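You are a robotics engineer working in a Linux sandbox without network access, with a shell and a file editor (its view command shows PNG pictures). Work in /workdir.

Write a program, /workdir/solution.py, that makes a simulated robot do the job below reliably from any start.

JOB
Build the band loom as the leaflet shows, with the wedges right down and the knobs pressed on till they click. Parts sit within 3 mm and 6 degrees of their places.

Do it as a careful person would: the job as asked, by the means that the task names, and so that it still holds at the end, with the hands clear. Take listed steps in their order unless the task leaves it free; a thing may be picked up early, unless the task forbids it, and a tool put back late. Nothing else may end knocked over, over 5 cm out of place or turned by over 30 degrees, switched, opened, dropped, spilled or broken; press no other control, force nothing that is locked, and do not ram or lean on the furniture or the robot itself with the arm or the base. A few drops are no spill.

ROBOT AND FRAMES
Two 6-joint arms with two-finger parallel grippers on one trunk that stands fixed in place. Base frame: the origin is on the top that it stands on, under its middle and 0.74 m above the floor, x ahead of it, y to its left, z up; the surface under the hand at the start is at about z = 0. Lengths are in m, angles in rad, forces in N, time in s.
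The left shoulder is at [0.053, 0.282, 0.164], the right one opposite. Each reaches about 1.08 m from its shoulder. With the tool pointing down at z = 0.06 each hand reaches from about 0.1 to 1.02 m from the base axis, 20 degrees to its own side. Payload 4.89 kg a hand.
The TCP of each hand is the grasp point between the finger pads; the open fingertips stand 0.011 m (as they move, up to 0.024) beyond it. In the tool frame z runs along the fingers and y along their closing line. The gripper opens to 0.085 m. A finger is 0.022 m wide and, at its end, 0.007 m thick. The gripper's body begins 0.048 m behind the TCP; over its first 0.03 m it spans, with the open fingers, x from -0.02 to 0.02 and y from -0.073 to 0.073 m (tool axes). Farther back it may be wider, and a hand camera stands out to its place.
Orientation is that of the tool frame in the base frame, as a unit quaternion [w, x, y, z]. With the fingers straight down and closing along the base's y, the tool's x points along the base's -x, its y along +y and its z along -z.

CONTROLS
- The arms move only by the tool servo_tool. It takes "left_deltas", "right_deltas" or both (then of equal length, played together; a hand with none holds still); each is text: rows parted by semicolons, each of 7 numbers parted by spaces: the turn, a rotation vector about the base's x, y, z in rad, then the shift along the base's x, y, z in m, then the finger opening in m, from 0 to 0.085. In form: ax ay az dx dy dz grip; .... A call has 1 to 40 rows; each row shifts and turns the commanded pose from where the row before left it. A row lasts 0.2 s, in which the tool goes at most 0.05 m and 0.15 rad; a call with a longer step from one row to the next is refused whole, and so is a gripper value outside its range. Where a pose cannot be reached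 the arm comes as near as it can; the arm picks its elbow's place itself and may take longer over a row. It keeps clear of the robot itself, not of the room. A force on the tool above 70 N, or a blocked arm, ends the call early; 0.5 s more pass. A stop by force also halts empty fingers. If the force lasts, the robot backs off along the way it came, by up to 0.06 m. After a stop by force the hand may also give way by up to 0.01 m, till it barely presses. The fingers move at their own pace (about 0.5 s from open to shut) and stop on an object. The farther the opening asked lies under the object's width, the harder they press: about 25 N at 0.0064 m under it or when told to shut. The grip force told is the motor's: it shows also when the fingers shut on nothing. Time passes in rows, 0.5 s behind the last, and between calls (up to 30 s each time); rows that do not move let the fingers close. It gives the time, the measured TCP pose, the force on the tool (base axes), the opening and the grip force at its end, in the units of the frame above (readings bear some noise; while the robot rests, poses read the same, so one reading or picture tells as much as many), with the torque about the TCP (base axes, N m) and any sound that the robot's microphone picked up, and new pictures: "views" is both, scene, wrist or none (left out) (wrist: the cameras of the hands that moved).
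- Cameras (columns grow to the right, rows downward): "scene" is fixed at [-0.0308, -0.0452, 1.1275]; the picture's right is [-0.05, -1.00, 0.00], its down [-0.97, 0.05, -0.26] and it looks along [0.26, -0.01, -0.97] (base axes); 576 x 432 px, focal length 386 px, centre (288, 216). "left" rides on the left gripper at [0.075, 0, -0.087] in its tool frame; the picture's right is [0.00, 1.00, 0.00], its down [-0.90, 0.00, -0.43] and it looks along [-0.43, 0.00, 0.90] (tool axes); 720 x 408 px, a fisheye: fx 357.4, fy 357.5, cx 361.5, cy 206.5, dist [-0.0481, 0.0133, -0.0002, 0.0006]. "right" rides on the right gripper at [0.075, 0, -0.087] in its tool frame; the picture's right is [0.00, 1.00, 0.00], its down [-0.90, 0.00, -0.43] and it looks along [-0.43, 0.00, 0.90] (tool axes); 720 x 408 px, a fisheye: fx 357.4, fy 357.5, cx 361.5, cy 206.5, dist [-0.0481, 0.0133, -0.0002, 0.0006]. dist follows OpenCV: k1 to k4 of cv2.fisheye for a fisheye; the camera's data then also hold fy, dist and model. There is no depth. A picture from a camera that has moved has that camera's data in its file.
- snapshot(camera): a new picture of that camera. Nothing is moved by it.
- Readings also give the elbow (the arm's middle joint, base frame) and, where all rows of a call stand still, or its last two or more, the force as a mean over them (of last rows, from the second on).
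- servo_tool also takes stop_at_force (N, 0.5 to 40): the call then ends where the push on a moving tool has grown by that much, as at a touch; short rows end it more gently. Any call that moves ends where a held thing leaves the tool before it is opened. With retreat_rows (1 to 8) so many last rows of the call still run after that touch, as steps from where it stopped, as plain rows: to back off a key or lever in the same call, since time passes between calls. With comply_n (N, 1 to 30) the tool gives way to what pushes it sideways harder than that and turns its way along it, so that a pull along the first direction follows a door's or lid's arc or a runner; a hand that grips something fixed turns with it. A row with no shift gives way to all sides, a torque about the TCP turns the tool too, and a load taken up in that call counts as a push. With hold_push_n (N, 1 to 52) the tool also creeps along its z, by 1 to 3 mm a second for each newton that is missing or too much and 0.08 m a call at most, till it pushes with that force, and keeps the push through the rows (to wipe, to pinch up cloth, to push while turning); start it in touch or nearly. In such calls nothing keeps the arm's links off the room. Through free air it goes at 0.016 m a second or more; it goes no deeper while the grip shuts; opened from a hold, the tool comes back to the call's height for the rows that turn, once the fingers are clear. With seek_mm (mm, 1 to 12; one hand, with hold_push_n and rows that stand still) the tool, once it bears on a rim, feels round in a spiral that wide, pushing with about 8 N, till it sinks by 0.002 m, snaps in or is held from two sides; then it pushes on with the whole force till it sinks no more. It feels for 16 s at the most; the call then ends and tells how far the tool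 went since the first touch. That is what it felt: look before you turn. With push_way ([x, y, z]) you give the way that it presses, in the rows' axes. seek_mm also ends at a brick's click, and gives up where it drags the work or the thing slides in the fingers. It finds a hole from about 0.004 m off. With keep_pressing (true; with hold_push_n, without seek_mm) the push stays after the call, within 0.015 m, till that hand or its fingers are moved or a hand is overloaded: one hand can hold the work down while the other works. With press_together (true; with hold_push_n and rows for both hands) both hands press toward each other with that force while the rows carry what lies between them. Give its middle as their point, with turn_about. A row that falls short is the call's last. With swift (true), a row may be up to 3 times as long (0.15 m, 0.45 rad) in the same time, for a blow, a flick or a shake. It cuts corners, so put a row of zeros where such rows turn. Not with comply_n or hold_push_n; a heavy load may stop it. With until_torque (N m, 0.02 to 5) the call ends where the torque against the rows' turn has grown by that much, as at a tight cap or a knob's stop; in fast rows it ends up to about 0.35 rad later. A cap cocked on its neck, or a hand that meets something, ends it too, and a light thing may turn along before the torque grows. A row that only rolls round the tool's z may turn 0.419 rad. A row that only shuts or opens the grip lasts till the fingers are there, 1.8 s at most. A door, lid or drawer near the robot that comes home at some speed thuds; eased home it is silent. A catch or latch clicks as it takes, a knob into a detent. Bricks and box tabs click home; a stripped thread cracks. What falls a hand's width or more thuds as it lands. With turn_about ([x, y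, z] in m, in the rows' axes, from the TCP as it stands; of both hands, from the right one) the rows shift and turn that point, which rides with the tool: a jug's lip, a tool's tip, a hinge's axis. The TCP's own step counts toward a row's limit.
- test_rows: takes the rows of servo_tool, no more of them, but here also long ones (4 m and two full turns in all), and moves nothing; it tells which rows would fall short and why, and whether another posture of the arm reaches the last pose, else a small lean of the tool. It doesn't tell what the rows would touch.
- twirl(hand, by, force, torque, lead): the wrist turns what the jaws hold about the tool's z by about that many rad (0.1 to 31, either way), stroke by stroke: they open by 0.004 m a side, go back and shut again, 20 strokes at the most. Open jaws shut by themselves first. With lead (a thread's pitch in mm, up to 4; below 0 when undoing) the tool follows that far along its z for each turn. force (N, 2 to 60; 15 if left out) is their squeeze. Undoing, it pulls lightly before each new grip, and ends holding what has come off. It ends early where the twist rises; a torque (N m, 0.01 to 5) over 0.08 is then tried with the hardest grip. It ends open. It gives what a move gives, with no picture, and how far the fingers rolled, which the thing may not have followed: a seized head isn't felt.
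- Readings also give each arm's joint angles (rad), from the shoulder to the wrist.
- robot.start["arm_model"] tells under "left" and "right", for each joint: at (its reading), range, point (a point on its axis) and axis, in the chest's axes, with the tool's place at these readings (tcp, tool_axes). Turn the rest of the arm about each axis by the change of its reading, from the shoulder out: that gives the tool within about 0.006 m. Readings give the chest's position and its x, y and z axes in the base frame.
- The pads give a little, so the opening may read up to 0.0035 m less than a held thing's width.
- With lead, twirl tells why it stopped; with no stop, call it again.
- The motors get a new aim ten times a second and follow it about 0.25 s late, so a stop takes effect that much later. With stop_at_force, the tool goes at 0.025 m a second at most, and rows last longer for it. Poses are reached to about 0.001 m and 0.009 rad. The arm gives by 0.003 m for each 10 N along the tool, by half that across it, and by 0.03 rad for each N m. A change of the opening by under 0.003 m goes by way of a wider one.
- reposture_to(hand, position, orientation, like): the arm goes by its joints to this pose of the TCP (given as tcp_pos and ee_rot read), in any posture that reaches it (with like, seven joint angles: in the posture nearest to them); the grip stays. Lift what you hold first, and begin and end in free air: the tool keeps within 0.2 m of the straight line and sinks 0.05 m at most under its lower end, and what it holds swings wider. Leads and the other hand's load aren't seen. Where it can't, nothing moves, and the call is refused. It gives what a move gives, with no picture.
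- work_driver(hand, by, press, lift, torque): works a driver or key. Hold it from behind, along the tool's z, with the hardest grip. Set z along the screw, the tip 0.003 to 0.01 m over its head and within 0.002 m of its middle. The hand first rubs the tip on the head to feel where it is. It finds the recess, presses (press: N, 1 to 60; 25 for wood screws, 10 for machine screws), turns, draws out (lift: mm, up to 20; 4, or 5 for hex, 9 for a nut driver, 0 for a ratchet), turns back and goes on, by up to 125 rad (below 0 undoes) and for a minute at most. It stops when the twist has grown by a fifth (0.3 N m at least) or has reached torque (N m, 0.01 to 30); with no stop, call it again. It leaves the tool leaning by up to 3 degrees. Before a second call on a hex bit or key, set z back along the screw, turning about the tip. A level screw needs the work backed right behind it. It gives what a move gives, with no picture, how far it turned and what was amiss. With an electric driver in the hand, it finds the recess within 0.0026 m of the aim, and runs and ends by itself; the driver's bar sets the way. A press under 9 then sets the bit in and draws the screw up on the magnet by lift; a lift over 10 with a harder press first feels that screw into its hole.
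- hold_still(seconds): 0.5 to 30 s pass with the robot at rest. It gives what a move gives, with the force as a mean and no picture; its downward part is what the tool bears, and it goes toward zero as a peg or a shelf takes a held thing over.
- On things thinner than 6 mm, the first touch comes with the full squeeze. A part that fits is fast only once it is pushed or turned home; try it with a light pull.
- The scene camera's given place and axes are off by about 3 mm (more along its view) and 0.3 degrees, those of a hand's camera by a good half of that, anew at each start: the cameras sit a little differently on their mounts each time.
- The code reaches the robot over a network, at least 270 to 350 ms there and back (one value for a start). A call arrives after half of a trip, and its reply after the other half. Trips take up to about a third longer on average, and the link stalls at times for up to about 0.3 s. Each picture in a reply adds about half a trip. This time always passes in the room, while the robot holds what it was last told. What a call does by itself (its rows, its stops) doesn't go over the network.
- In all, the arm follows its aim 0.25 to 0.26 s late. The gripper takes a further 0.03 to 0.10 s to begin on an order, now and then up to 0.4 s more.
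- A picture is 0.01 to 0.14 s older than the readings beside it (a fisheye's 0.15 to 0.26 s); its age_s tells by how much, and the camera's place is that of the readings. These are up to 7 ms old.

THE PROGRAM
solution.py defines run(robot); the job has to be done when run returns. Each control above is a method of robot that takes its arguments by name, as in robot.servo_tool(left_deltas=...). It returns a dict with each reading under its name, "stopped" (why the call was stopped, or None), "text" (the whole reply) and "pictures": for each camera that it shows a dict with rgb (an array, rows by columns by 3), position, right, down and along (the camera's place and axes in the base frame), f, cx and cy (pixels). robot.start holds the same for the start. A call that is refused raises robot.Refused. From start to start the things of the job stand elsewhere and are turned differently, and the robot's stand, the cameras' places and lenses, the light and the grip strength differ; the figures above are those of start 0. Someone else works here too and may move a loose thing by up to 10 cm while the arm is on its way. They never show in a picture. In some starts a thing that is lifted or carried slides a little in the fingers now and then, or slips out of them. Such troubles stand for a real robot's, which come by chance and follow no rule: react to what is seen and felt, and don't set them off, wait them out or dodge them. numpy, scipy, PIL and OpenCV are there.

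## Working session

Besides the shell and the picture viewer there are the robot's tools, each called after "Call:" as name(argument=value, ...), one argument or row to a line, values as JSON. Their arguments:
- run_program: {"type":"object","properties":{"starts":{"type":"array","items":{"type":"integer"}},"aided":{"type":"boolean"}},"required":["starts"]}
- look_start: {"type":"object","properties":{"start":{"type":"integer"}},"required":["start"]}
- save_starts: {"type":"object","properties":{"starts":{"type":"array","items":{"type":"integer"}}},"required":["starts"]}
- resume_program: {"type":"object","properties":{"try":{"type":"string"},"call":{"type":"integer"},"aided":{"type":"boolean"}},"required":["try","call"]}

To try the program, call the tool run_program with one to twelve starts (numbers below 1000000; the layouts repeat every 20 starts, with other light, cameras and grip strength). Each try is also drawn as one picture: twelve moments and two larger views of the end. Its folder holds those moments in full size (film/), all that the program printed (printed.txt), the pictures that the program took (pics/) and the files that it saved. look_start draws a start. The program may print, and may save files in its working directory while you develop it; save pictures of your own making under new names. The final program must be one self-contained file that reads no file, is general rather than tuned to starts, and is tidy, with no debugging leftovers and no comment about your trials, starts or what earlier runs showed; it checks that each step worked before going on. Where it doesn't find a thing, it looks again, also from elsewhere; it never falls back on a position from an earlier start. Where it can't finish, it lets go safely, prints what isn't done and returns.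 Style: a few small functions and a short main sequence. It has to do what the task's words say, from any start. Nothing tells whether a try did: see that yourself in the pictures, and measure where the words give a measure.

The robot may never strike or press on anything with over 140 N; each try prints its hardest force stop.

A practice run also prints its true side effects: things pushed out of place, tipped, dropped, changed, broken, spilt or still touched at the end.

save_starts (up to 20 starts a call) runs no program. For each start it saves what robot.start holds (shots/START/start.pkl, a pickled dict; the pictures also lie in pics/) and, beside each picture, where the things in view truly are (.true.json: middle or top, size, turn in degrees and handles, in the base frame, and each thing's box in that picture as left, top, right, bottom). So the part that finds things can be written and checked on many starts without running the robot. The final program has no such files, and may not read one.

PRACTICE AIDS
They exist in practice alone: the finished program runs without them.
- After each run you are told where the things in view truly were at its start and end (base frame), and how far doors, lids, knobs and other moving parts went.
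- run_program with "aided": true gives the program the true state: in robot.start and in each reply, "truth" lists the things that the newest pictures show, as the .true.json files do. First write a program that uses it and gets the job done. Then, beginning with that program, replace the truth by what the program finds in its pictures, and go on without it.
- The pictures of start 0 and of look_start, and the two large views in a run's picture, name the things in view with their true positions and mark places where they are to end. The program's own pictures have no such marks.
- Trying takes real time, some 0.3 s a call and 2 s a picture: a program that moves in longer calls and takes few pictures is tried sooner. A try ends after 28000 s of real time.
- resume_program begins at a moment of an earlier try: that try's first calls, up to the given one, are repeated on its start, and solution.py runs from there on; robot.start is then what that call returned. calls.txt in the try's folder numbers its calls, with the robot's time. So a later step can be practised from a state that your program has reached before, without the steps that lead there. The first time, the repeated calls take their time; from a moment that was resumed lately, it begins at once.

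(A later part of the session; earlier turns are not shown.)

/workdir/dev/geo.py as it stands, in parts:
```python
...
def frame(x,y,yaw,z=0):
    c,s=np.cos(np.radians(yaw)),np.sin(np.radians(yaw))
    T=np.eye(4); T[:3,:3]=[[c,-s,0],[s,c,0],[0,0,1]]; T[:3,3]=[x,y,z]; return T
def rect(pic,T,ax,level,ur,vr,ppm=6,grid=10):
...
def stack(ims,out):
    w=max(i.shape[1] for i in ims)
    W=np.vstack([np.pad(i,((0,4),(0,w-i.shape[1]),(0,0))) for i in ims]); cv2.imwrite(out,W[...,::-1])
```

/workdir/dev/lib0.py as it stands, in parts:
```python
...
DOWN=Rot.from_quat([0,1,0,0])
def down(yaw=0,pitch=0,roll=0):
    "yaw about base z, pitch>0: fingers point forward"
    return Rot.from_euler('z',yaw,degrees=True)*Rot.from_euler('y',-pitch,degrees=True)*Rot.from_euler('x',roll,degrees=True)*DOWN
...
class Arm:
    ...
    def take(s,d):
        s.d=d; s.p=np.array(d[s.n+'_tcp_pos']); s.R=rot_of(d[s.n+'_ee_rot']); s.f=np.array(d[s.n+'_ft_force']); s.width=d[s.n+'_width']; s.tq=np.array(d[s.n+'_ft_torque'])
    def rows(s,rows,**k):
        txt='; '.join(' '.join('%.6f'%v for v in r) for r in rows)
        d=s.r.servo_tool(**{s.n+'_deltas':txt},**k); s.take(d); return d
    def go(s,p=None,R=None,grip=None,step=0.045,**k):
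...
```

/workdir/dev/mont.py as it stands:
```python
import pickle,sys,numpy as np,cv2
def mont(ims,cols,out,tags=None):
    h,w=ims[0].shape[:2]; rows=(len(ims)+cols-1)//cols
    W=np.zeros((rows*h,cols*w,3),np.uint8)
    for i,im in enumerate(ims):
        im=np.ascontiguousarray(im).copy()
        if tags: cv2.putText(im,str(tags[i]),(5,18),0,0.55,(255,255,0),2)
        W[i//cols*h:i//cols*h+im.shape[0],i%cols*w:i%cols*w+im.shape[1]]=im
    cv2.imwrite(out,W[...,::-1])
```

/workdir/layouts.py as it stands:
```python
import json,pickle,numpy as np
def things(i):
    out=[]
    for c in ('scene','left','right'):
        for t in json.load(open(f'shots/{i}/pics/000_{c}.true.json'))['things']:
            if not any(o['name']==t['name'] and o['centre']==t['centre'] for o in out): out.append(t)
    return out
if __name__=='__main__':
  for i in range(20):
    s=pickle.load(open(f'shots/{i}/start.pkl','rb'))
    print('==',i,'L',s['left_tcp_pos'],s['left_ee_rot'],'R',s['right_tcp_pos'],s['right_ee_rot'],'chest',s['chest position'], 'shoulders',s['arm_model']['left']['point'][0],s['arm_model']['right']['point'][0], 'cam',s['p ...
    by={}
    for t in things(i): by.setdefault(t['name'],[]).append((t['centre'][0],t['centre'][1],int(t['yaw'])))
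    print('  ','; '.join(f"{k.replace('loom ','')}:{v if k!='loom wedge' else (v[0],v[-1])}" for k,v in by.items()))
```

View /workdir/a.png

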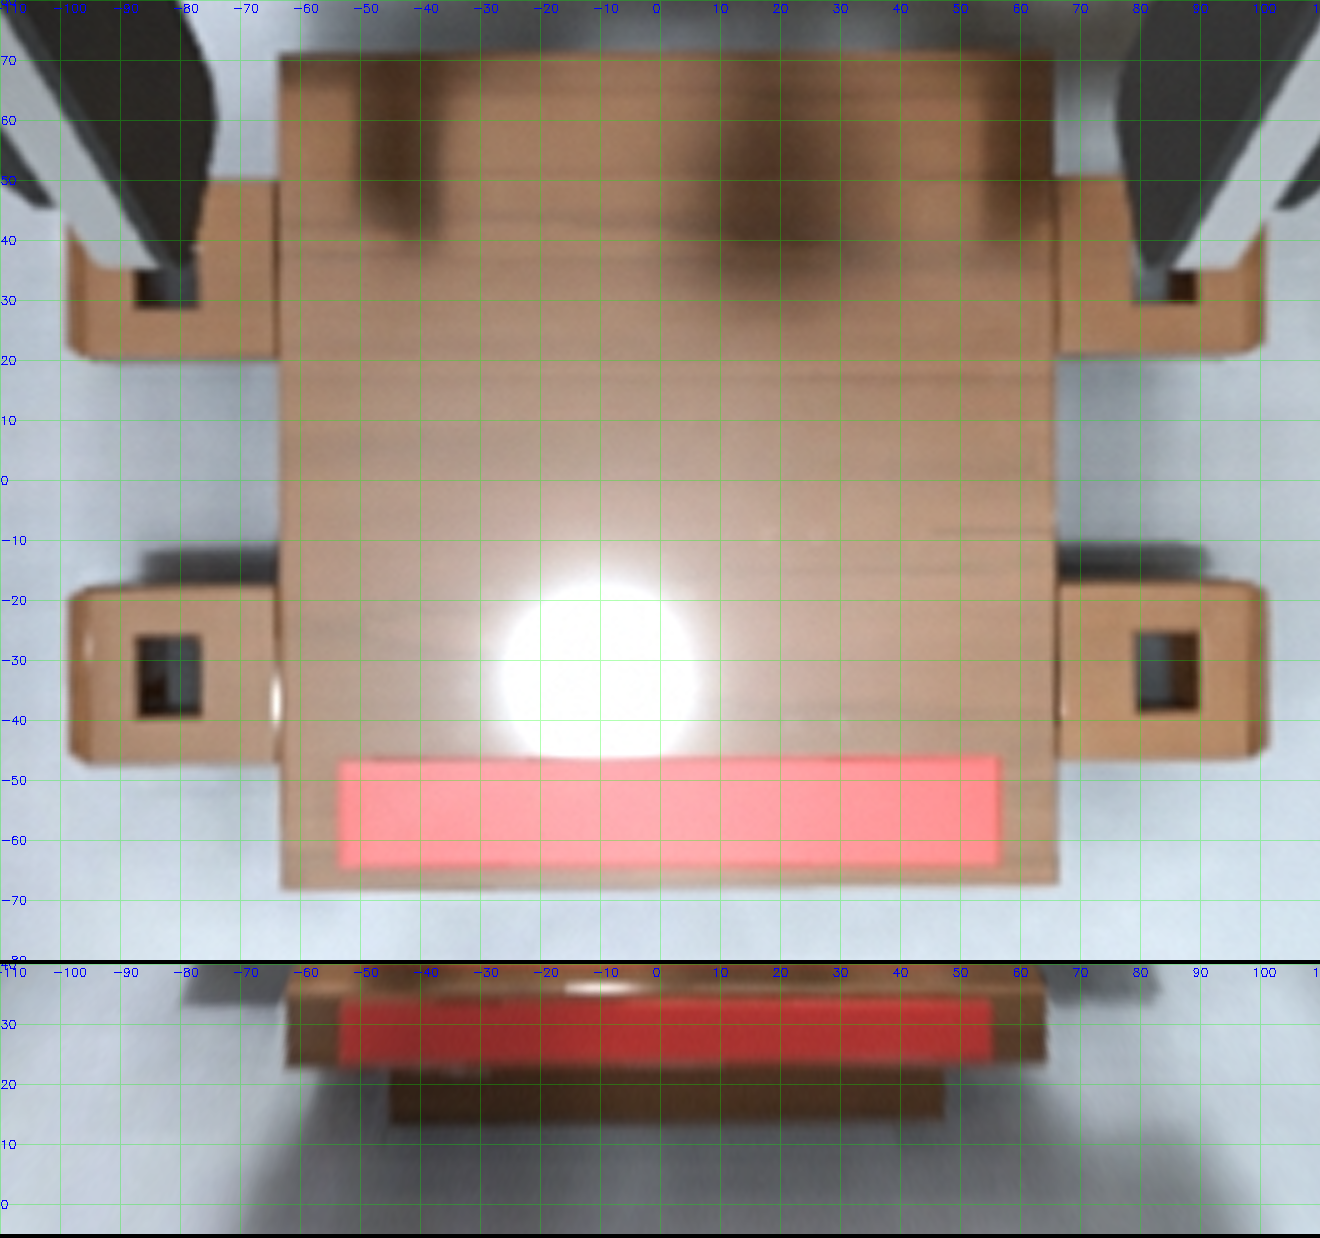

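View /workdir/b.png

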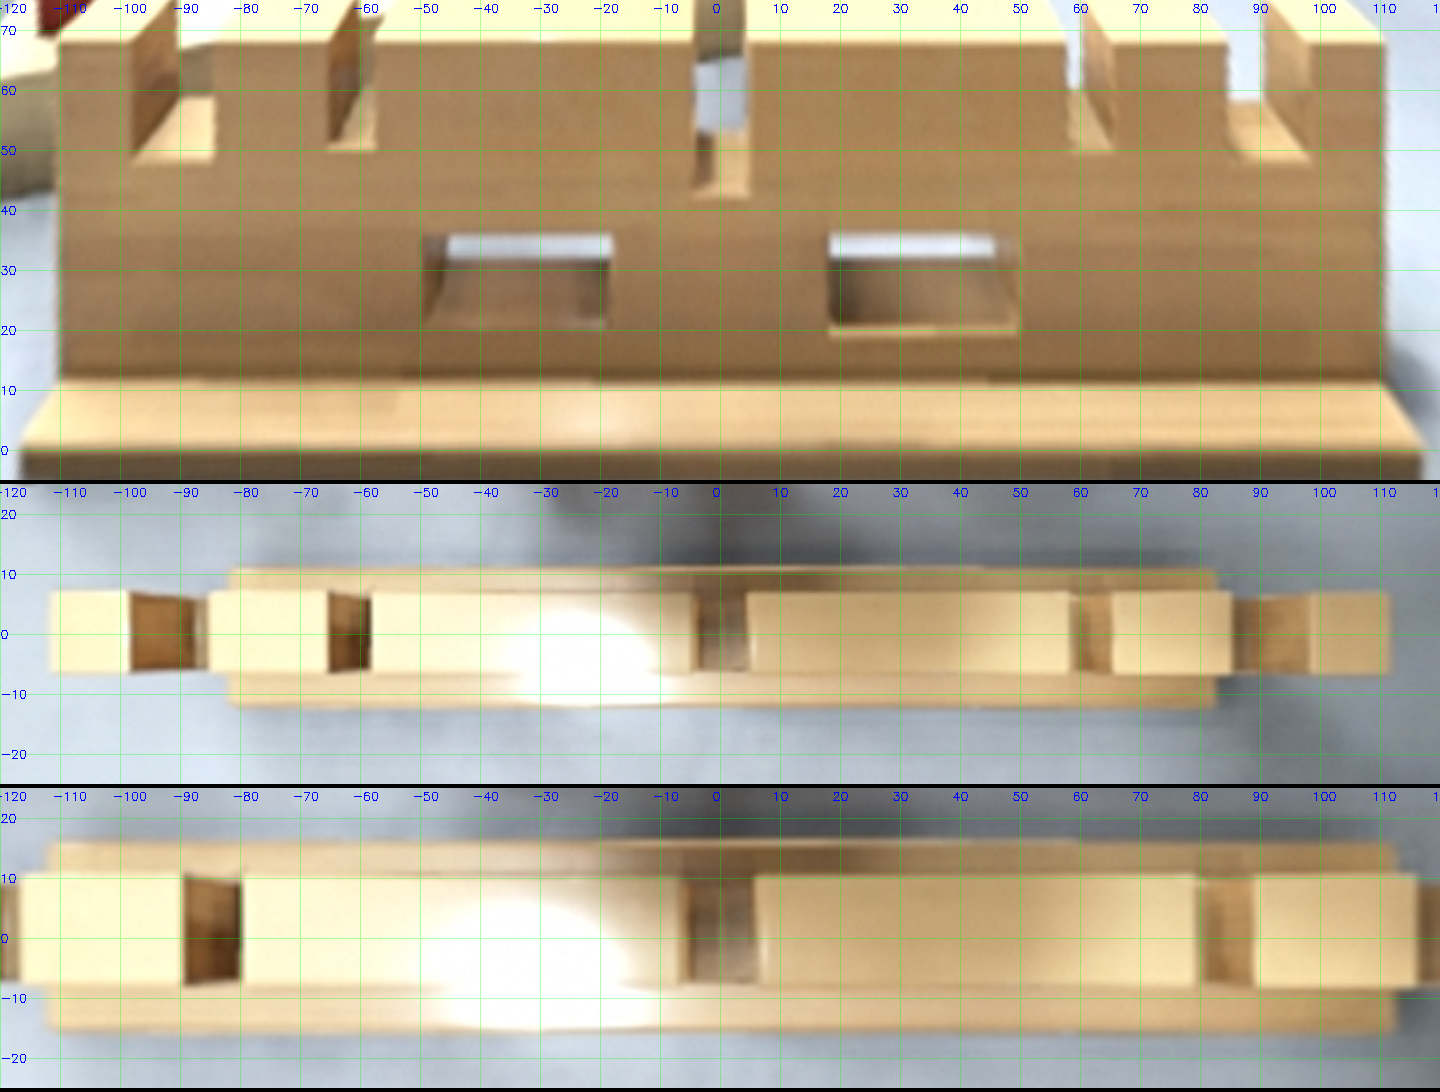

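```bash
cd /workdir; python3 -c "
import sys; sys.path.insert(0,'dev')
from geo import *
S=[s['pic'] for s in pickle.load(open('runs/004_start0/shots.pkl','rb'))]
W=frame(0.2335,0.191,7); H=frame(0.225,0.26,7); M=frame(0.318,-0.287,1); U=frame(0.269,-0.504,4); K=frame(0.441,0.007,0)
stack([rect(S[5],W,'xz',-4,(-100,100),(0,95),5),rect(S[5],H,'xz',-7,(-100,100),(-10,105),5),rect(S[13],H,'xy',92,(-100,100),(-20,20),5)],'a.png')
stack([rect(S[8],M,'xy',20,(-110,110),(-70,20),5),rect(S[9],M,'xy',20,(-110,110),(-20,20),5),rect(S[11],U,'xy',24,(-110,110),(-15,15),5),np.hstack([rect(S[6],K,'xy',16,(-25,25),(-25,25),8,5),rect(S[7],K,'xy',16,(-25,25),(-25,25),8,5)])],'b.png')
"
```

```text
(no output)
```

View /workdir/a.png

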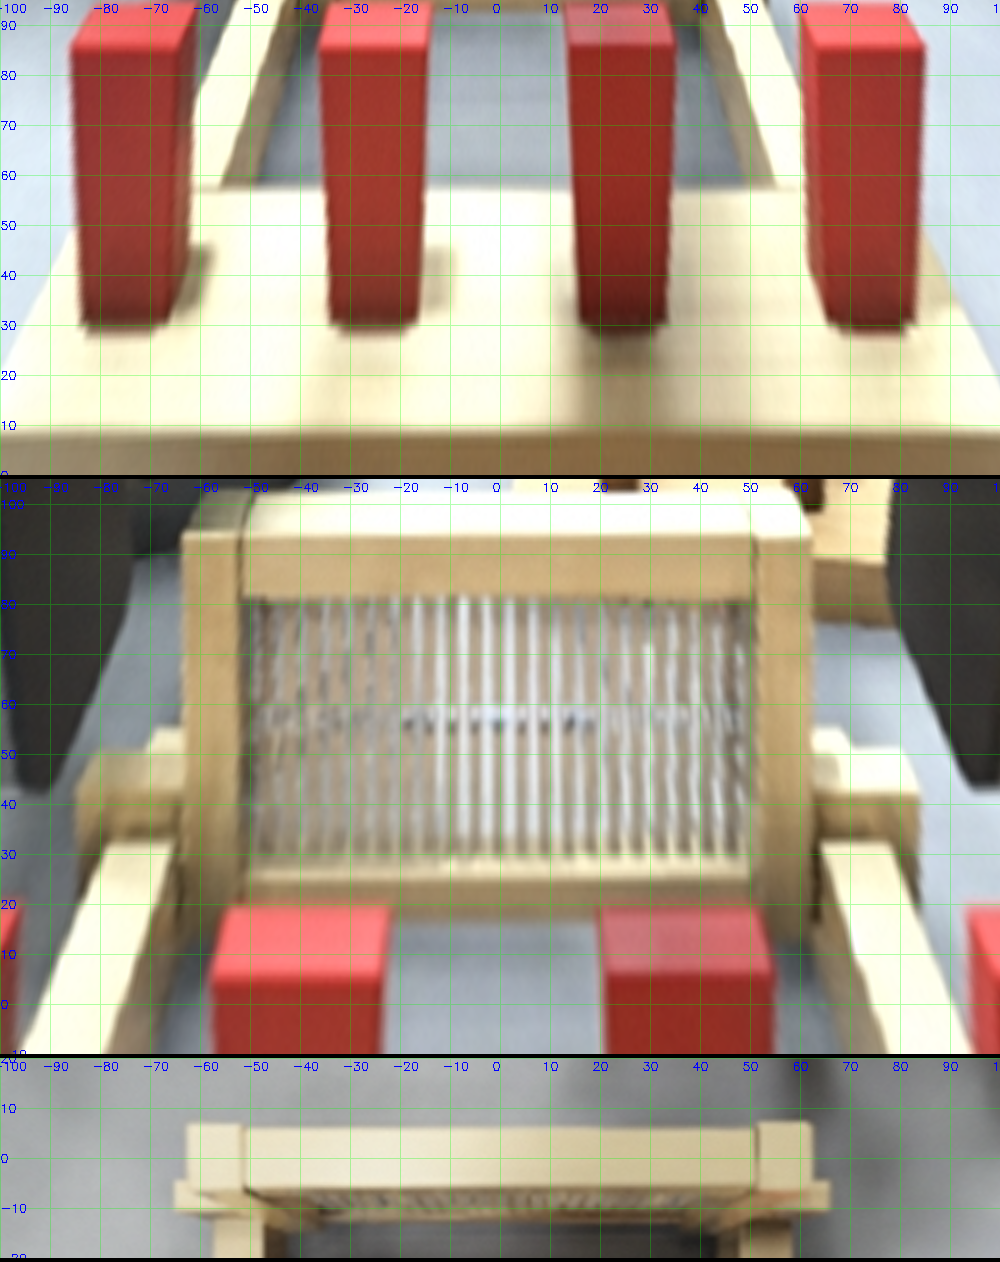

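View /workdir/b.png

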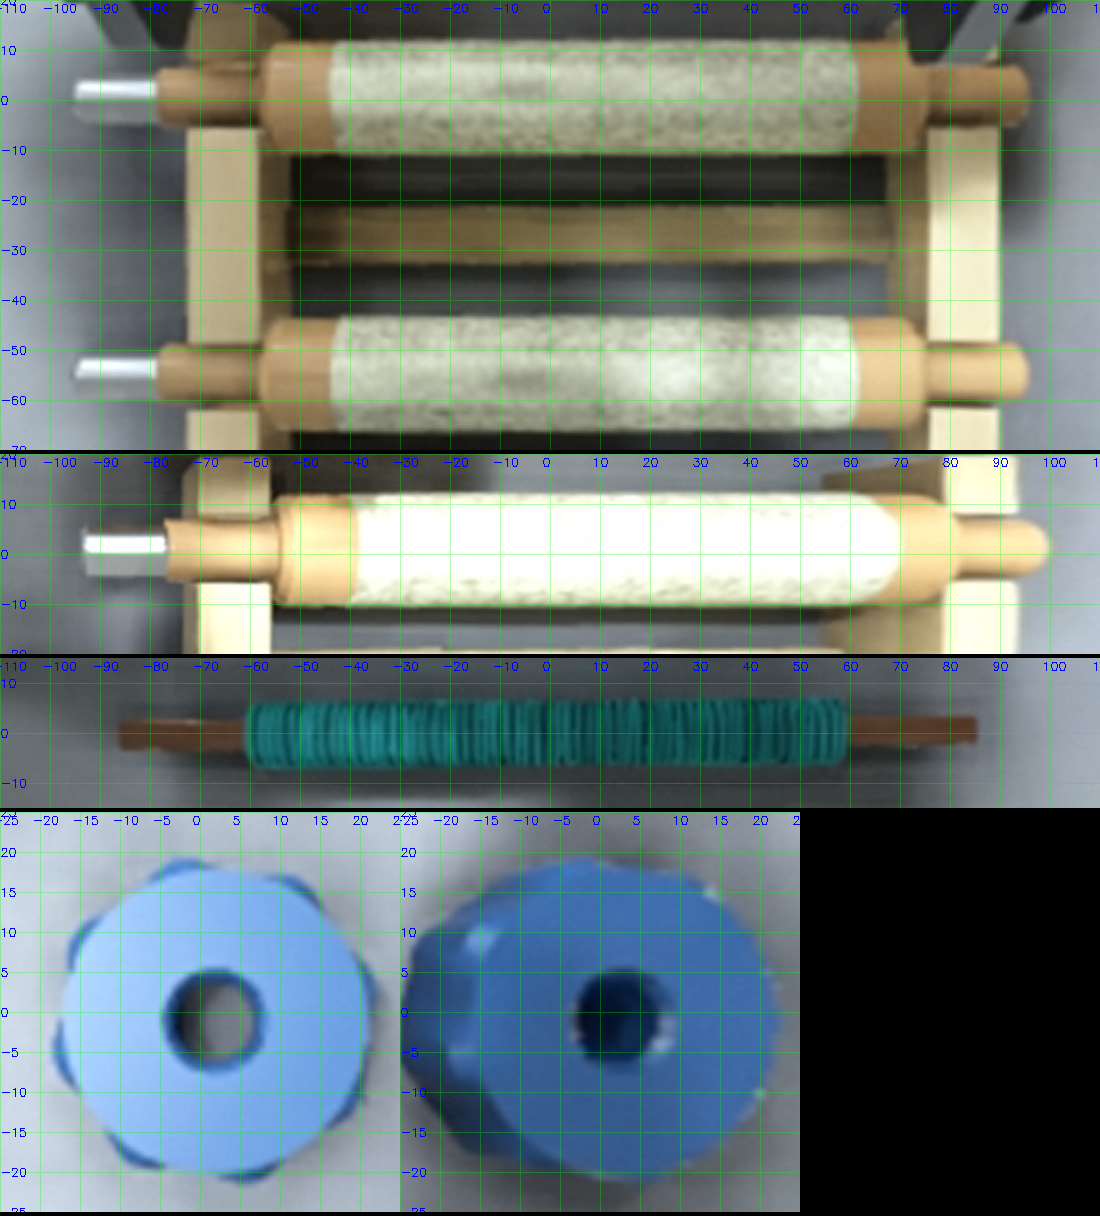

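```bash
cd /workdir
cat > solution.py <<'E'
import sys,os; sys.path.insert(0,'/workdir/dev')
from lib0 import *
def show(a,tag): print(tag,np.round(a.p*1000,1),np.round((a.R*DOWN.inv()).as_rotvec(),4),a.f,a.tq,a.width,a.d[a.n+'_gripper_force'],a.d['stopped'],a.d['t'])
def run(robot):
    r=Arm(robot,'right'); l=Arm(robot,'left')
    l.go([0.45,0.45,0.35])
    r.go([0.42,-0.45,0.25]); r.go([0.42,-0.45,0.06],down())
    for i in range(3): r.rows([[0]*6+[0.085]]); show(r,'zero')
    r.take(robot.hold_still(seconds=1)); show(r,'hold'); print(r.d['text'])
    for i in range(3): r.rows([[0,0,0,0.0003,0,0,0.085]]); show(r,'+0.3x')
    for i in range(2): r.rows([[0,0,0,0,0.001,0,0.085]]); show(r,'+1y')
    for i in range(2): r.rows([[0,0,0,0,-0.001,0,0.085]]); show(r,'-1y')
    for i in range(2): r.rows([[0,0,0.003,0,0,0,0.085]]); show(r,'+.003rz')
    for w in (0.085,0.06,0.04,0.02,0.008,0.0):
        r.go([0.42,-0.45,0.032],down(),grip=w); r.rows([[0]*6+[w]])
        r.rows([[0,0,0,0,0,-0.001,w]]*25,stop_at_force=4); show(r,'touch %g'%w)
    print(r.d['text'])
    r.rows([[0,0,0,0,0,-0.002,w]]); show(r,'push')
    for i in range(3): r.rows([[0]*6+[w]]); show(r,'zero')
    r.rows([[0,0,0,0,0,-0.002,w]]); show(r,'push')
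    r.take(robot.hold_still(seconds=1)); show(r,'hold')
    r.go([0.42,-0.45,0.2],grip=0.045)
    # tenon of the base
    c,s=np.cos(np.radians(-102)),np.sin(np.radians(-102))
    B=lambda x,y,z: np.array([0.29+c*x-s*y,-0.06+s*x+c*y,z])
    r.go(B(0.081,0.034,0.2),down(78)); r.go(B(0.081,0.034,0.036))
    for g in (0.028,0.024,0.02,0.012,0.002,0.0):
        r.grip=g; r.rows([[0]*6+[g]]); show(r,'grip %g'%g)
    r.grip=0.002; r.rows([[0]*6+[r.grip]]); show(r,'grip')
    r.go(r.p+[0,0,0.04],step=0.01); r.take(robot.hold_still(seconds=2)); show(r,'lifted')
    print([t for t in robot.snapshot(camera='scene')['truth'] if 'base' in t['name']])
    robot.snapshot(camera='right')
    r.go(r.p-[0,0,0.04],step=0.01); r.go(grip=0.045); r.go(r.p+[0,0,0.1])
    print(robot.test_rows(right_deltas='0 0 0 -0.3 -0.2 0 0.04; 0 0 3 0 0 0 0.04'))
E
```

```text
(no output)
```

Call:
run_program(
  starts=[0],
  aided=true,
)

```text
start 0: the program ran to its end; ended at 85 s after 58 calls; force stops 0; side effects: none; picture: runs/005_start0/film.png
truly, at the start (base frame, m): loom base middle [0.29, -0.06, 0.016], turned -102.0 degrees; loom side middle [0.296, 0.104, 0.033], turned -99.0 degrees; loom side middle [0.335, -0.229, 0.033], turned -88.0 degrees; loom wedge middle [0.159, 0.182, 0.045], turned -83.0 degrees; loom wedge middle [0.208, 0.188, 0.045], turned -83.0 degrees; loom wedge middle [0.258, 0.194, 0.045], turned -83.0 degrees; loom wedge middle [0.308, 0.2, 0.045], turned -83.0 degrees; heddle middle [0.225, 0.26, 0.05], turned 7.0 degrees; loom beam middle [0.318, -0.287, 0.02], turned -89.0 degrees; loom beam middle [0.319, -0.342, 0.02], turned -89.0 degrees; stick shuttle middle [0.269, -0.504, 0.014], turned 4.0 degrees; beam knob middle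 [0.441, 0.007, 0.008], turned -9.0 degrees; beam knob middle [0.463, -0.137, 0.008], turned -81.0 degrees; loom leaflet middle [0.599, -0.07, 0.133], turned -90.0 degrees; beam holder middle [0.327, -0.339, 0.013], turned -89.0 degrees; yarn peg middle [0.43, 0.38, 0.058], turned -90.0 degrees
truly, at the end (base frame, m): loom base middle [0.288, -0.061, 0.016], turned -102.0 degrees; loom side middle [0.296, 0.104, 0.033], turned -99.0 degrees; loom side middle [0.335, -0.229, 0.033], turned -88.0 degrees; loom wedge middle [0.159, 0.182, 0.045], turned -83.0 degrees; loom wedge middle [0.208, 0.188, 0.045], turned -83.0 degrees; loom wedge middle [0.258, 0.194, 0.045], turned -83.0 degrees; loom wedge middle [0.308, 0.2, 0.045], turned -83.0 degrees; heddle middle [0.225, 0.26, 0.05], turned 7.0 degrees; loom beam middle [0.318, -0.287, 0.02], turned -89.0 degrees; loom beam middle [0.319, -0.342, 0.02], turned -89.0 degrees; stick shuttle middle [0.269, -0.504, 0.014], turned 4.0 degrees; beam knob middle [0.441, 0.007, 0.008], turned -9.0 degrees; beam knob middle [0.463, -0.137, 0.008], turned -81.0 degrees; beam holder middle [0.327, -0.339, 0.013], turned -89.0 degrees; yarn peg middle [0.43, 0.38, 0.058], turned -90.0 degrees; loom leaflet middle [0.599, -0.07, 0.133], turned -90.0 degrees
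no clear posture reaches the last pose from here)", 'right hand would fall short': "row 1, 2 (row 1: the arm would meet the robot's body; short by 0.178 m and 0.0 rad; no clear posture reaches the last pose from here)", 'truth': [{'name': 'loom base', 'centre': [0.288, -0.061, 0.016], 'size': [0.202, 0.14, 0.032], 'yaw': -102.0, 'tilt': 0, 'foot_top_z': [0.0, 0.032]}, {'name': 'loom side', 'centre': [0.296, 0.104, 0.033], 'size': [0.032, 0.224, 0.066], 'yaw': -99.0, 'tilt': 0, 'foot_top_z': [0.0, 0.066]}, {'name': 'loom side', 'centre': [0.335, -0.229, 0.033], 'size': [0.032, 0.224, 0.066], 'yaw': -88.0, 'tilt': 0, 'foot_top_z': [0.0, 0.066]}, {'name': 'loom wedge', 'centre': [0.159, 0.182, 0.045], 'size': [0.008, 0.022, 0.078], 'yaw': -83.0, 'tilt': 0, 'foot_top_z': [0.006, 0.084]}, {'name': 'loom wedge', 'centre': [0.208, 0.188, 0.045], 'size': [0.008, 0.022, 0.078], 'yaw': -83.0, 'tilt': 0, 'foot_top_z': [0.006, 0.084]}, {'name': 'loom wedge', 'centre': [0.258, 0.194, 0.045], 'size': [0.008, 0.022, 0.078], 'yaw': -83.0, 'tilt': 0, 'foot_top_z': [0.006, 0.084]}, {'name': 'loom wedge', 'centre': [0.308, 0.2, 0.045], 'size': [0.008, 0.022, 0.078], 'yaw': -83.0, 'tilt': 0, 'foot_top_z': [0.006, 0.084]}, {'name': 'heddle', 'centre': [0.225, 0.26, 0.05], 'size': [0.172, 0.014, 0.084], 'yaw': 7.0, 'tilt': 0, 'foot_top_z': [0.008, 0.092]}, {'name': 'loom beam', 'centre': [0.318, -0.287, 0.02], 'size': [0.022, 0.022, 0.187], 'yaw': -89.0, 'tilt': 90, 'foot_top_z': [0.009, 0.031]}, {'name': 'loom beam', 'centre': [0.319, -0.342, 0.02], 'size': [0.022, 0.022, 0.187], 'yaw': -89.0, 'tilt': 90, 'foot_top_z': [0.009, 0.031]}, {'name': 'stick shuttle', 'centre': [0.269, -0.504, 0.014], 'size': [0.17, 0.011, 0.027], 'yaw': 4.0, 'tilt': 0, 'foot_top_z': [0.0, 0.027]}, {'name': 'beam knob',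 'centre': [0.441, 0.007, 0.008], 'size': [0.04, 0.04, 0.016], 'yaw': -9.0, 'tilt': 0, 'foot_top_z': [0.0, 0.016]}, {'name': 'beam knob', 'centre': [0.463, -0.137, 0.008], 'size': [0.04, 0.04, 0.016], 'yaw': -81.0, 'tilt': 0, 'foot_top_z': [0.0, 0.016]}, {'name': 'beam holder', 'centre': [0.327, -0.339, 0.013], 'size': [0.14, 0.159, 0.025], 'yaw': -89.0, 'tilt': 0, 'foot_top_z': [0.0, 0.025]}, {'name': 'yarn peg', 'centre': [0.43, 0.38, 0.058], 'size': [0.018, 0.018, 0.11], 'yaw': -90.0, 'tilt': 0, 'foot_top_z': [0.003, 0.113]}, {'name': 'loom leaflet', 'centre': [0.599, -0.07, 0.133], 'size': [0.42, 0.193, 0.265], 'yaw': -90.0, 'tilt': 0, 'foot_top_z': [0.0, 0.265]}], 'pictures': {}}
```

```bash
cd /workdir; d=$(ls -d runs/* | tail -1); grep -v "right go" $d/printed.txt | head -90 | cut -c1-200
```

```text
left go [0.45 0.45 0.35] err [-0.9  1.  -0.4] rot [-0.004 -0.004  0.   ] f [ 0.   0.  -0.2] w 0.0854 stop None t 2.1
zero [ 420.6 -449.9   59.4] [-0.004 -0.002  0.   ] [-0.6 -0.5  1. ] [0.01 0.02 0.04] 0.0852 0.0 None 6.7
zero [ 420.6 -449.9   59.4] [-0.004  0.     0.   ] [ 0.9 -0.1  0.6] [-0.02 -0.01  0.03] 0.0852 0.0 None 7.7
zero [ 420.6 -449.9   59.4] [-0.004  0.     0.   ] [-0.6  0.6 -0.4] [-0.04  0.    0.  ] 0.0852 0.1 None 8.7
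hold [ 420.6 -449.9   59.4] [-0.004  0.     0.   ] [0.3 0.5 0.8] [-0.03  0.02 -0.01] 0.0852 0.1 None 10.4
t: 10.4
left_tcp_pos: [0.4499, 0.4509, 0.3498]
left_ee_rot: [0.0, 0.0, 1.0, 0.0]
left_ft_force: [0.6, -0.4, 0.5]
left_mean force: [-0.15, 0.07, 0.08]
left_ft_torque: [-0.01, 0.01, 0.01]
left_width: 0.0854
left_gripper_force: 0.1
left_joint angles: [-0.429, -0.297, 0.0, 1.813, 1.517, 1.571, -0.429]
left_elbow: [-0.0494, 0.3638, 0.5703]
right_tcp_pos: [0.4206, -0.4499, 0.0594]
right_ee_rot: [0.0, 0.0, 1.0, -0.002]
right_ft_force: [0.3, 0.5, 0.8]
right_mean force: [0.04, -0.02, 0.26]
right_ft_torque: [-0.03, 0.02, -0.01]
right_width: 0.0852
right_gripper_force: 0.1
right_joint angles: [-0.459, -0.075, 0.0, 2.464, 2.393, 1.574, -0.459]
right_elbow: [0.0391, -0.3993, 0.5874]
chest position: [0.0, 0.0001, 0.164]
chest axes: [[1.0, 0.0, 0.0], [0.0, 1.0, 0.0], [0.0, 0.0, 1.0]]
+0.3x [ 420.6 -449.9   59.4] [-0.004  0.     0.   ] [ 0.3  0.5 -0.2] [ 0.04 -0.02 -0.03] 0.0852 0.1 None 11.4
+0.3x [ 420.6 -449.9   59.4] [-0.004  0.     0.   ] [-0.2  0.2 -0.1] [0.   0.   0.01] 0.0852 0.1 None 12.4
+0.3x [ 420.6 -449.9   59.4] [-0.004  0.     0.   ] [ 0.2 -0.5  0.2] [ 0.    0.02 -0.01] 0.0852 0.1 None 13.4
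+1y [ 420.7 -448.8   59.5] [-0.004  0.     0.   ] [0.2 0.  0.2] [-0.02  0.01  0.02] 0.0852 0.0 None 14.4
+1y [ 420.9 -447.8   59.4] [-0.004  0.     0.   ] [-1.1 -0.5  0.2] [0.01 0.   0.02] 0.0852 0.1 None 15.4
-1y [ 420.7 -448.9   59.2] [-0.004  0.     0.   ] [-0.2  0.1  0.5] [0.   0.   0.02] 0.0852 0.0 None 16.4
-1y [ 420.9 -450.1   59.3] [-0.004  0.     0.   ] [-0.1  0.1  0.3] [-0.02 -0.05 -0.01] 0.0852 0.1 None 17.4
+.003rz [ 420.9 -450.1   59.3] [-0.004  0.     0.   ] [-0.4  0.8  0.1] [0.   0.03 0.  ] 0.0852 0.0 None 18.4
+.003rz [ 420.9 -450.1   59.3] [-0.006  0.     0.008] [0.9 0.  0.6] [ 0.02 -0.01 -0.03] 0.0852 0.0 None 19.4
touch 0.085 [ 420.2 -450.4   11.1] [-0.004  0.     0.   ] [ 0.5 -0.1  0.8] [ 0.03 -0.02 -0.01] 0.0852 0.2 stopped in row 24 (right hand): the force on the tool changed by as much as was asked; the com
touch 0.06 [ 420.  -450.1   18.9] [ 0.004 -0.002  0.   ] [-0.2  0.   1.1] [-0.04  0.   -0.01] 0.0604 0.6 stopped in row 16 (right hand): the force on the tool changed by as much as was asked; the comm
touch 0.04 [ 419.7 -449.5   22.5] [0.004 0.    0.   ] [-0.6  0.   0.2] [0.02 0.01 0.  ] 0.0402 0.1 stopped in row 13 (right hand): the force on the tool changed by as much as was asked; the commanded 
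touch 0.02 [ 420.  -450.3   24.2] [-0.004  0.     0.   ] [-0.4  0.9  0.2] [ 0.01 -0.03  0.01] 0.0204 0.0 stopped in row 11 (right hand): the force on the tool changed by as much as was asked; the comm
touch 0.008 [ 420.  -449.9   24.2] [-0.004  0.     0.   ] [0.5 0.6 0.1] [-0.06  0.   -0.01] 0.0089 0.0 stopped in row 10 (right hand): the force on the tool changed by as much as was asked; the comman
touch 0 [ 420.1 -449.7   23.9] [0.004 0.    0.   ] [0.6 0.8 1.3] [ 0.02 -0.05 -0.01] 0.0 20.3 stopped in row 10 (right hand): the force on the tool changed by as much as was asked; the commanded pose 
t: 54.5
left_tcp_pos: [0.4499, 0.4509, 0.3498]
left_ee_rot: [0.0, 0.0, 1.0, 0.0]
left_ft_force: [-0.4, 0.3, -0.1]
left_ft_torque: [-0.02, -0.04, 0.01]
left_width: 0.0854
left_gripper_force: 0.0
left_joint angles: [-0.429, -0.297, 0.0, 1.813, 1.517, 1.571, -0.429]
left_elbow: [-0.0506, 0.3629, 0.5684]
right_tcp_pos: [0.4201, -0.4497, 0.0239]
right_ee_rot: [0.0, 0.0, 1.0, 0.002]
right_ft_force: [0.6, 0.8, 1.3]
right_ft_torque: [0.02, -0.05, -0.01]
right_width: 0.0
right_gripper_force: 20.3
right_joint angles: [-0.464, 0.031, 0.0, 2.508, 2.536, 1.567, -0.464]
right_elbow: [0.0786, -0.4182, 0.5887]
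right joints allow a turn about the tool's z of: [3.491, -2.443]
chest position: [0.0, 0.0001, 0.164]
chest axes: [[1.0, 0.0, 0.0], [0.0, 1.0, 0.0], [0.0, 0.0, 1.0]]
stopped in row 10 (right hand): the force on the tool changed by as much as was asked; the commanded pose now lies on the row's line, as far along as the tool got
push [ 420.1 -449.7   23.9] [0.004 0.    0.   ] [-1.2  0.1  5.3] [ 0.04  0.03 -0.03] 0.0 19.9 None 55.5
zero [ 420.1 -449.7   23.9] [0.004 0.    0.   ] [-1.6  0.6  5.7] [ 0.02  0.01 -0.03] 0.0 20.2 None 56.5
zero [ 420.1 -449.7   23.9] [0.004 0.    0.   ] [-0.3  0.8  6.5] [ 0.    0.07 -0.04] 0.0 20.3 None 57.5
zero [ 420.1 -449.7   23.9] [0.004 0.    0.   ] [-1.5  0.7  6.5] [ 0.02  0.03 -0.03] 0.0 20.0 None 58.5
push [ 420.1 -449.7   23.9] [0.004 0.    0.   ] [-2.4  1.5 12.1] [-0.02  0.08 -0.01] 0.0 20.1 None 59.5
hold [ 420.1 -449.7   23.9] [0.004 0.    0.   ] [-2.7  1.6 12.7] [0.02 0.05 0.  ] 0.0 20.7 None 61.2
grip 0.028 [ 306.4 -146.2   35. ] [-0.0022  0.0022  1.3639] [ 0.9 -0.2 -0.2] [0.02 0.03 0.03] 0.03 4.1 None 68.4
grip 0.024 [ 306.4 -146.2   35. ] [-0.0022  0.0022  1.3654] [ 0.4 -0.3  0.7] [ 0.06 -0.15  0.06] 0.0297 21.3 None 69.6
grip 0.02 [ 306.4 -146.2   35. ] [-0.0022  0.0022  1.3626] [-1.  -0.7  2. ] [0.03 0.2  0.01] 0.0297 21.3 None 70.6
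grip 0.012 [ 306.4 -146.2   35. ] [-0.0043  0.0022  1.3654] [0.  0.8 0.3] [-0.01 -0.07  0.05] 0.0297 21.3 None 71.5
grip 0.002 [ 306.3 -146.2   35. ] [-0.0043  0.0022  1.3626] [ 0.3 -1.3  0. ] [0.05 0.05 0.01] 0.0297 21.9 None 72.5
grip 0 [ 306.3 -146.2   35. ] [-0.0022  0.      1.3654] [-0.8 -0.1  0.5] [-0.03 -0.1   0.06] 0.0299 21.8 None 73.5
grip [ 306.4 -146.2   35. ] [-0.0022  0.      1.3654] [ 0.  -0.3  0.4] [-0.09 -0.12  0.03] 0.0299 21.8 None 74.5
lifted [ 305.7 -146.4   75.9] [-0.0065  0.0043  1.3626] [ 0.2  0.5 -1.4] [-0.15  0.01  0.01] 0.0299 22.3 None 79.1
[{'name': 'loom base', 'centre': [0.288, -0.065, 0.031], 'size': [0.202, 0.14, 0.032], 'yaw': -102.0, 'tilt': 18, 'foot_top_z': [-0.016, 0.079]}]
{'stopped': None, 'text': "right hand would fall short: row 1, 2 (row 1: the arm would meet the robot's body; short by 0.178 m and 0.0 rad; no clear posture reaches the last pose from here)", 'right h
```

```bash
cd /workdir
cat > dev/lib1.py <<'E'
import numpy as np, pickle
from scipy.spatial.transform import Rotation as Rot
LOG=open('log.txt','w')
def log(*a): print(*a,file=LOG,flush=True)
def pose(x=0,y=0,z=0,yaw=0,pitch=0,roll=0):
    T=np.eye(4); T[:3,:3]=Rot.from_euler('ZYX',[yaw,pitch,roll],degrees=True).as_matrix(); T[:3,3]=[x,y,z]; return T
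FL=pose(pitch=180)
def tool(x,y,z,yaw=0,lean=0,tip=0.024):
    "fingertips at xyz"
    return pose(x,y,z,yaw,-lean)@FL@pose(z=-tip)
inv=np.linalg.inv
def up(T,dz): return pose(z=dz)@T
SHOTS=[]
class Arm:
    def __init__(s,robot,name):
        s.r=robot; s.n=name; s.take(robot.start); s.grip=min(0.085,s.width)
    def take(s,d):
        s.d=d; q=d[s.n+'_ee_rot']; s.T=np.eye(4); s.T[:3,:3]=Rot.from_quat([*q[1:],q[0]]).as_matrix(); s.T[:3,3]=d[s.n+'_tcp_pos']
        s.f=np.array(d[s.n+'_ft_force']); s.width=d[s.n+'_width']; s.tq=np.array(d[s.n+'_ft_torque'])
    def rows(s,rows,**k):
        txt='; '.join(' '.join('%.6f'%v for v in r) for r in rows)
        d=s.r.servo_tool(**{s.n+'_deltas':txt},**k); s.take(d); return d
    def err(s,T): return np.r_[Rot.from_matrix(T[:3,:3]@s.T[:3,:3].T).as_rotvec(),T[:3,3]-s.T[:3,3]]
    def go(s,T,grip=None,step=0.045,fine=0,**k):
        if grip is not None: s.grip=grip
        e=s.err(T)
        n=int(max(1,np.ceil(np.linalg.norm(e[3:])/step),np.ceil(np.linalg.norm(e[:3])/0.14)))
        rows=[[*(e/n),s.grip]]*n
        while len(rows)>40:
            s.rows(rows[:40],**k); rows=rows[40:]
        d=s.rows(rows,**k)
        h=[]
        for i in range(fine):
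            e=s.err(T); h.append('%.1f/%.0f'%(np.linalg.norm(e[3:])*1e3,np.linalg.norm(e[:3])*1e3))
            if np.linalg.norm(e[3:])<0.0003 and np.linalg.norm(e[:3])<0.006: break
            s.rows([[*(e*0.8),s.grip]])
        e=s.err(T)
        if fine or np.linalg.norm(e[3:])>0.003 or d['stopped']: log('   go',s.n,h,np.round(e*1000,1),d['stopped'])
        return d
    def via(s,T,h=0.2,**k):
        A=s.T.copy(); B=T.copy(); A[2,3]=max(A[2,3],h); B[2,3]=max(B[2,3],h)
        if A[2,3]>s.T[2,3]: s.go(A)
        g=k.pop('grip',None); s.go(B,grip=g); s.go(T,**k)
    def hand(s,g): s.grip=g; s.rows([[0]*6+[g]])
    def shift(s,v,n,**k): return s.rows([[0,0,0,*(np.array(v)/n),s.grip]]*n,**k)
    def show(s,tag,F=np.eye(4)):
        tip=inv(F)@s.T@[0,0,0.024,1]
        extra=[l for l in s.d['text'].split('\n') if not any(l.startswith(p) for p in ('t:','left_','right_','chest','left joints','right joints'))]
        log(tag,'tip',np.round(tip[:3]*1000,1),'f',np.round(F[:3,:3].T@s.f,1),'tq',np.round(F[:3,:3].T@s.tq,2),'w',s.width,[e[:70] for e in extra])
    def snap(s,tag):
        d=s.r.snapshot(camera=s.n)
        SHOTS.append(dict(pic=d['pictures'][s.n],T=s.T,tag=tag,hand=s.n,truth=d.get('truth'),width=s.width))
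        pickle.dump(SHOTS,open('shots.pkl','wb')); return d.get('truth')
def tell(tr,F,*names):
    for t in tr:
        if any(n in t['name'] for n in names):
            p=(inv(F)@[*t['centre'],1])[:3]*1000
            if np.abs(p[:2]).max()<135: log('     ',t['name'],np.round(p,1),t['yaw'],t['tilt'])
E
cat > solution.py <<'E'
import sys,os; sys.path.insert(0,'/workdir/dev')
from lib1 import *
def run(robot):
    r=Arm(robot,'right'); l=Arm(robot,'left')
    B=pose(0.29,-0.06,0,-102)
    RP=tool(0.35,-0.45,0.28); LP=tool(0.35,0.4,0.28)
    r.go(RP)
    for a,S,sg,P in ((l,pose(0.296,0.104,0,-9),-1,LP),(r,pose(0.335,-0.229,0,2),1,RP)):
        a.via(S@tool(0,0,0.04),grip=0.04,fine=4); a.hand(0); a.show('side grip',S)
        a.go(up(a.T,0.01)); a.snap('side held')
        G=B@pose(sg*0.114,0,0,90)@tool(0,0,0.0403)
        a.go(up(G,0.01)); a.go(G,fine=4); a.snap('side before')
        for i in range(7):
            a.shift(B[:3,0]*-sg*0.0062,3); a.show('slide',B)
        tell(a.snap('side on'),B,'base','side')
        a.hand(0.04); a.go(up(a.T,0.15)); tell(a.snap('side on'),B,'base','side'); a.go(P)
    W=pose(0.308,0.2,0,7)
    l.via(W@tool(0,0,0.067),grip=0.03,fine=4); l.hand(0); l.show('wedge grip',W)
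    l.go(up(l.T,0.08),step=0.02); l.snap('wedge held')
    l.go(tool(0.33,0.0,0.2,0))
    r.via(pose(0.33,0.0,0.16)@tool(0,-0.14,0.0,90,35),h=0.25); r.snap('wedge from the side'); r.go(RP)
    G=B@pose(-0.0837,0.034,0,90)@tool(0,0,0.067-0.006+0.035)
    l.via(G,fine=4); l.snap('wedge over')
    for i in range(9):
        l.shift([0,0,-0.004],2); l.show('wedge down',B)
    tell(l.snap('wedge in'),B,'base','wedge')
    l.hand(0.03); l.go(up(l.T,0.03)); tell(l.snap('wedge in'),B,'base','wedge')
E
```

```text
(no output)
```

Call:
run_program(
  starts=[0],
  aided=true,
)

```text
start 0: the program ran to its end; ended at 105 s after 85 calls; force stops 0; side effects: none; picture: runs/006_start0/film.png
truly, at the start (base frame, m): loom base middle [0.29, -0.06, 0.016], turned -102.0 degrees; loom side middle [0.296, 0.104, 0.033], turned -99.0 degrees; loom side middle [0.335, -0.229, 0.033], turned -88.0 degrees; loom wedge middle [0.159, 0.182, 0.045], turned -83.0 degrees; loom wedge middle [0.208, 0.188, 0.045], turned -83.0 degrees; loom wedge middle [0.258, 0.194, 0.045], turned -83.0 degrees; loom wedge middle [0.308, 0.2, 0.045], turned -83.0 degrees; heddle middle [0.225, 0.26, 0.05], turned 7.0 degrees; loom beam middle [0.318, -0.287, 0.02], turned -89.0 degrees; loom beam middle [0.319, -0.342, 0.02], turned -89.0 degrees; stick shuttle middle [0.269, -0.504, 0.014], turned 4.0 degrees; beam knob middle [0.441, 0.007, 0.008], turned -9.0 degrees; beam knob middle [0.463, -0.137, 0.008], turned -81.0 degrees; loom leaflet middle [0.599, -0.07, 0.133], turned -90.0 degrees; beam holder middle [0.327, -0.339, 0.013], turned -89.0 degrees; yarn peg middle [0.43, 0.38, 0.058], turned -90.0 degrees
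truly, at the end (base frame, m): loom base middle [0.289, -0.06, 0.016], turned -102.0 degrees; loom side middle [0.305, 0.011, 0.033], turned -102.0 degrees; loom side middle [0.274, -0.131, 0.033], turned -102.0 degrees; loom wedge middle [0.159, 0.182, 0.045], turned -83.0 degrees; loom wedge middle [0.208, 0.188, 0.045], turned -83.0 degrees; loom wedge middle [0.258, 0.194, 0.045], turned -83.0 degrees; loom wedge middle [0.34, 0.015, 0.049], turned -102.0 degrees; heddle middle [0.225, 0.26, 0.05], turned 7.0 degrees; loom beam middle [0.318, -0.287, 0.02], turned -89.0 degrees; loom beam middle [0.319, -0.342, 0.02], turned -89.0 degrees; stick shuttle middle [0.269, -0.504, 0.014], turned 4.0 degrees; beam knob middle [0.441, 0.007, 0.008], turned -9.0 degrees; beam knob middle [0.463, -0.137, 0.008], turned -81.0 degrees; wedge holder middle [0.229, 0.228, 0.014], turned -83.0 degrees; loom leaflet middle [0.599, -0.07, 0.133], turned -90.0 degrees; beam holder middle [0.327, -0.339, 0.013], turned -89.0 degrees
```

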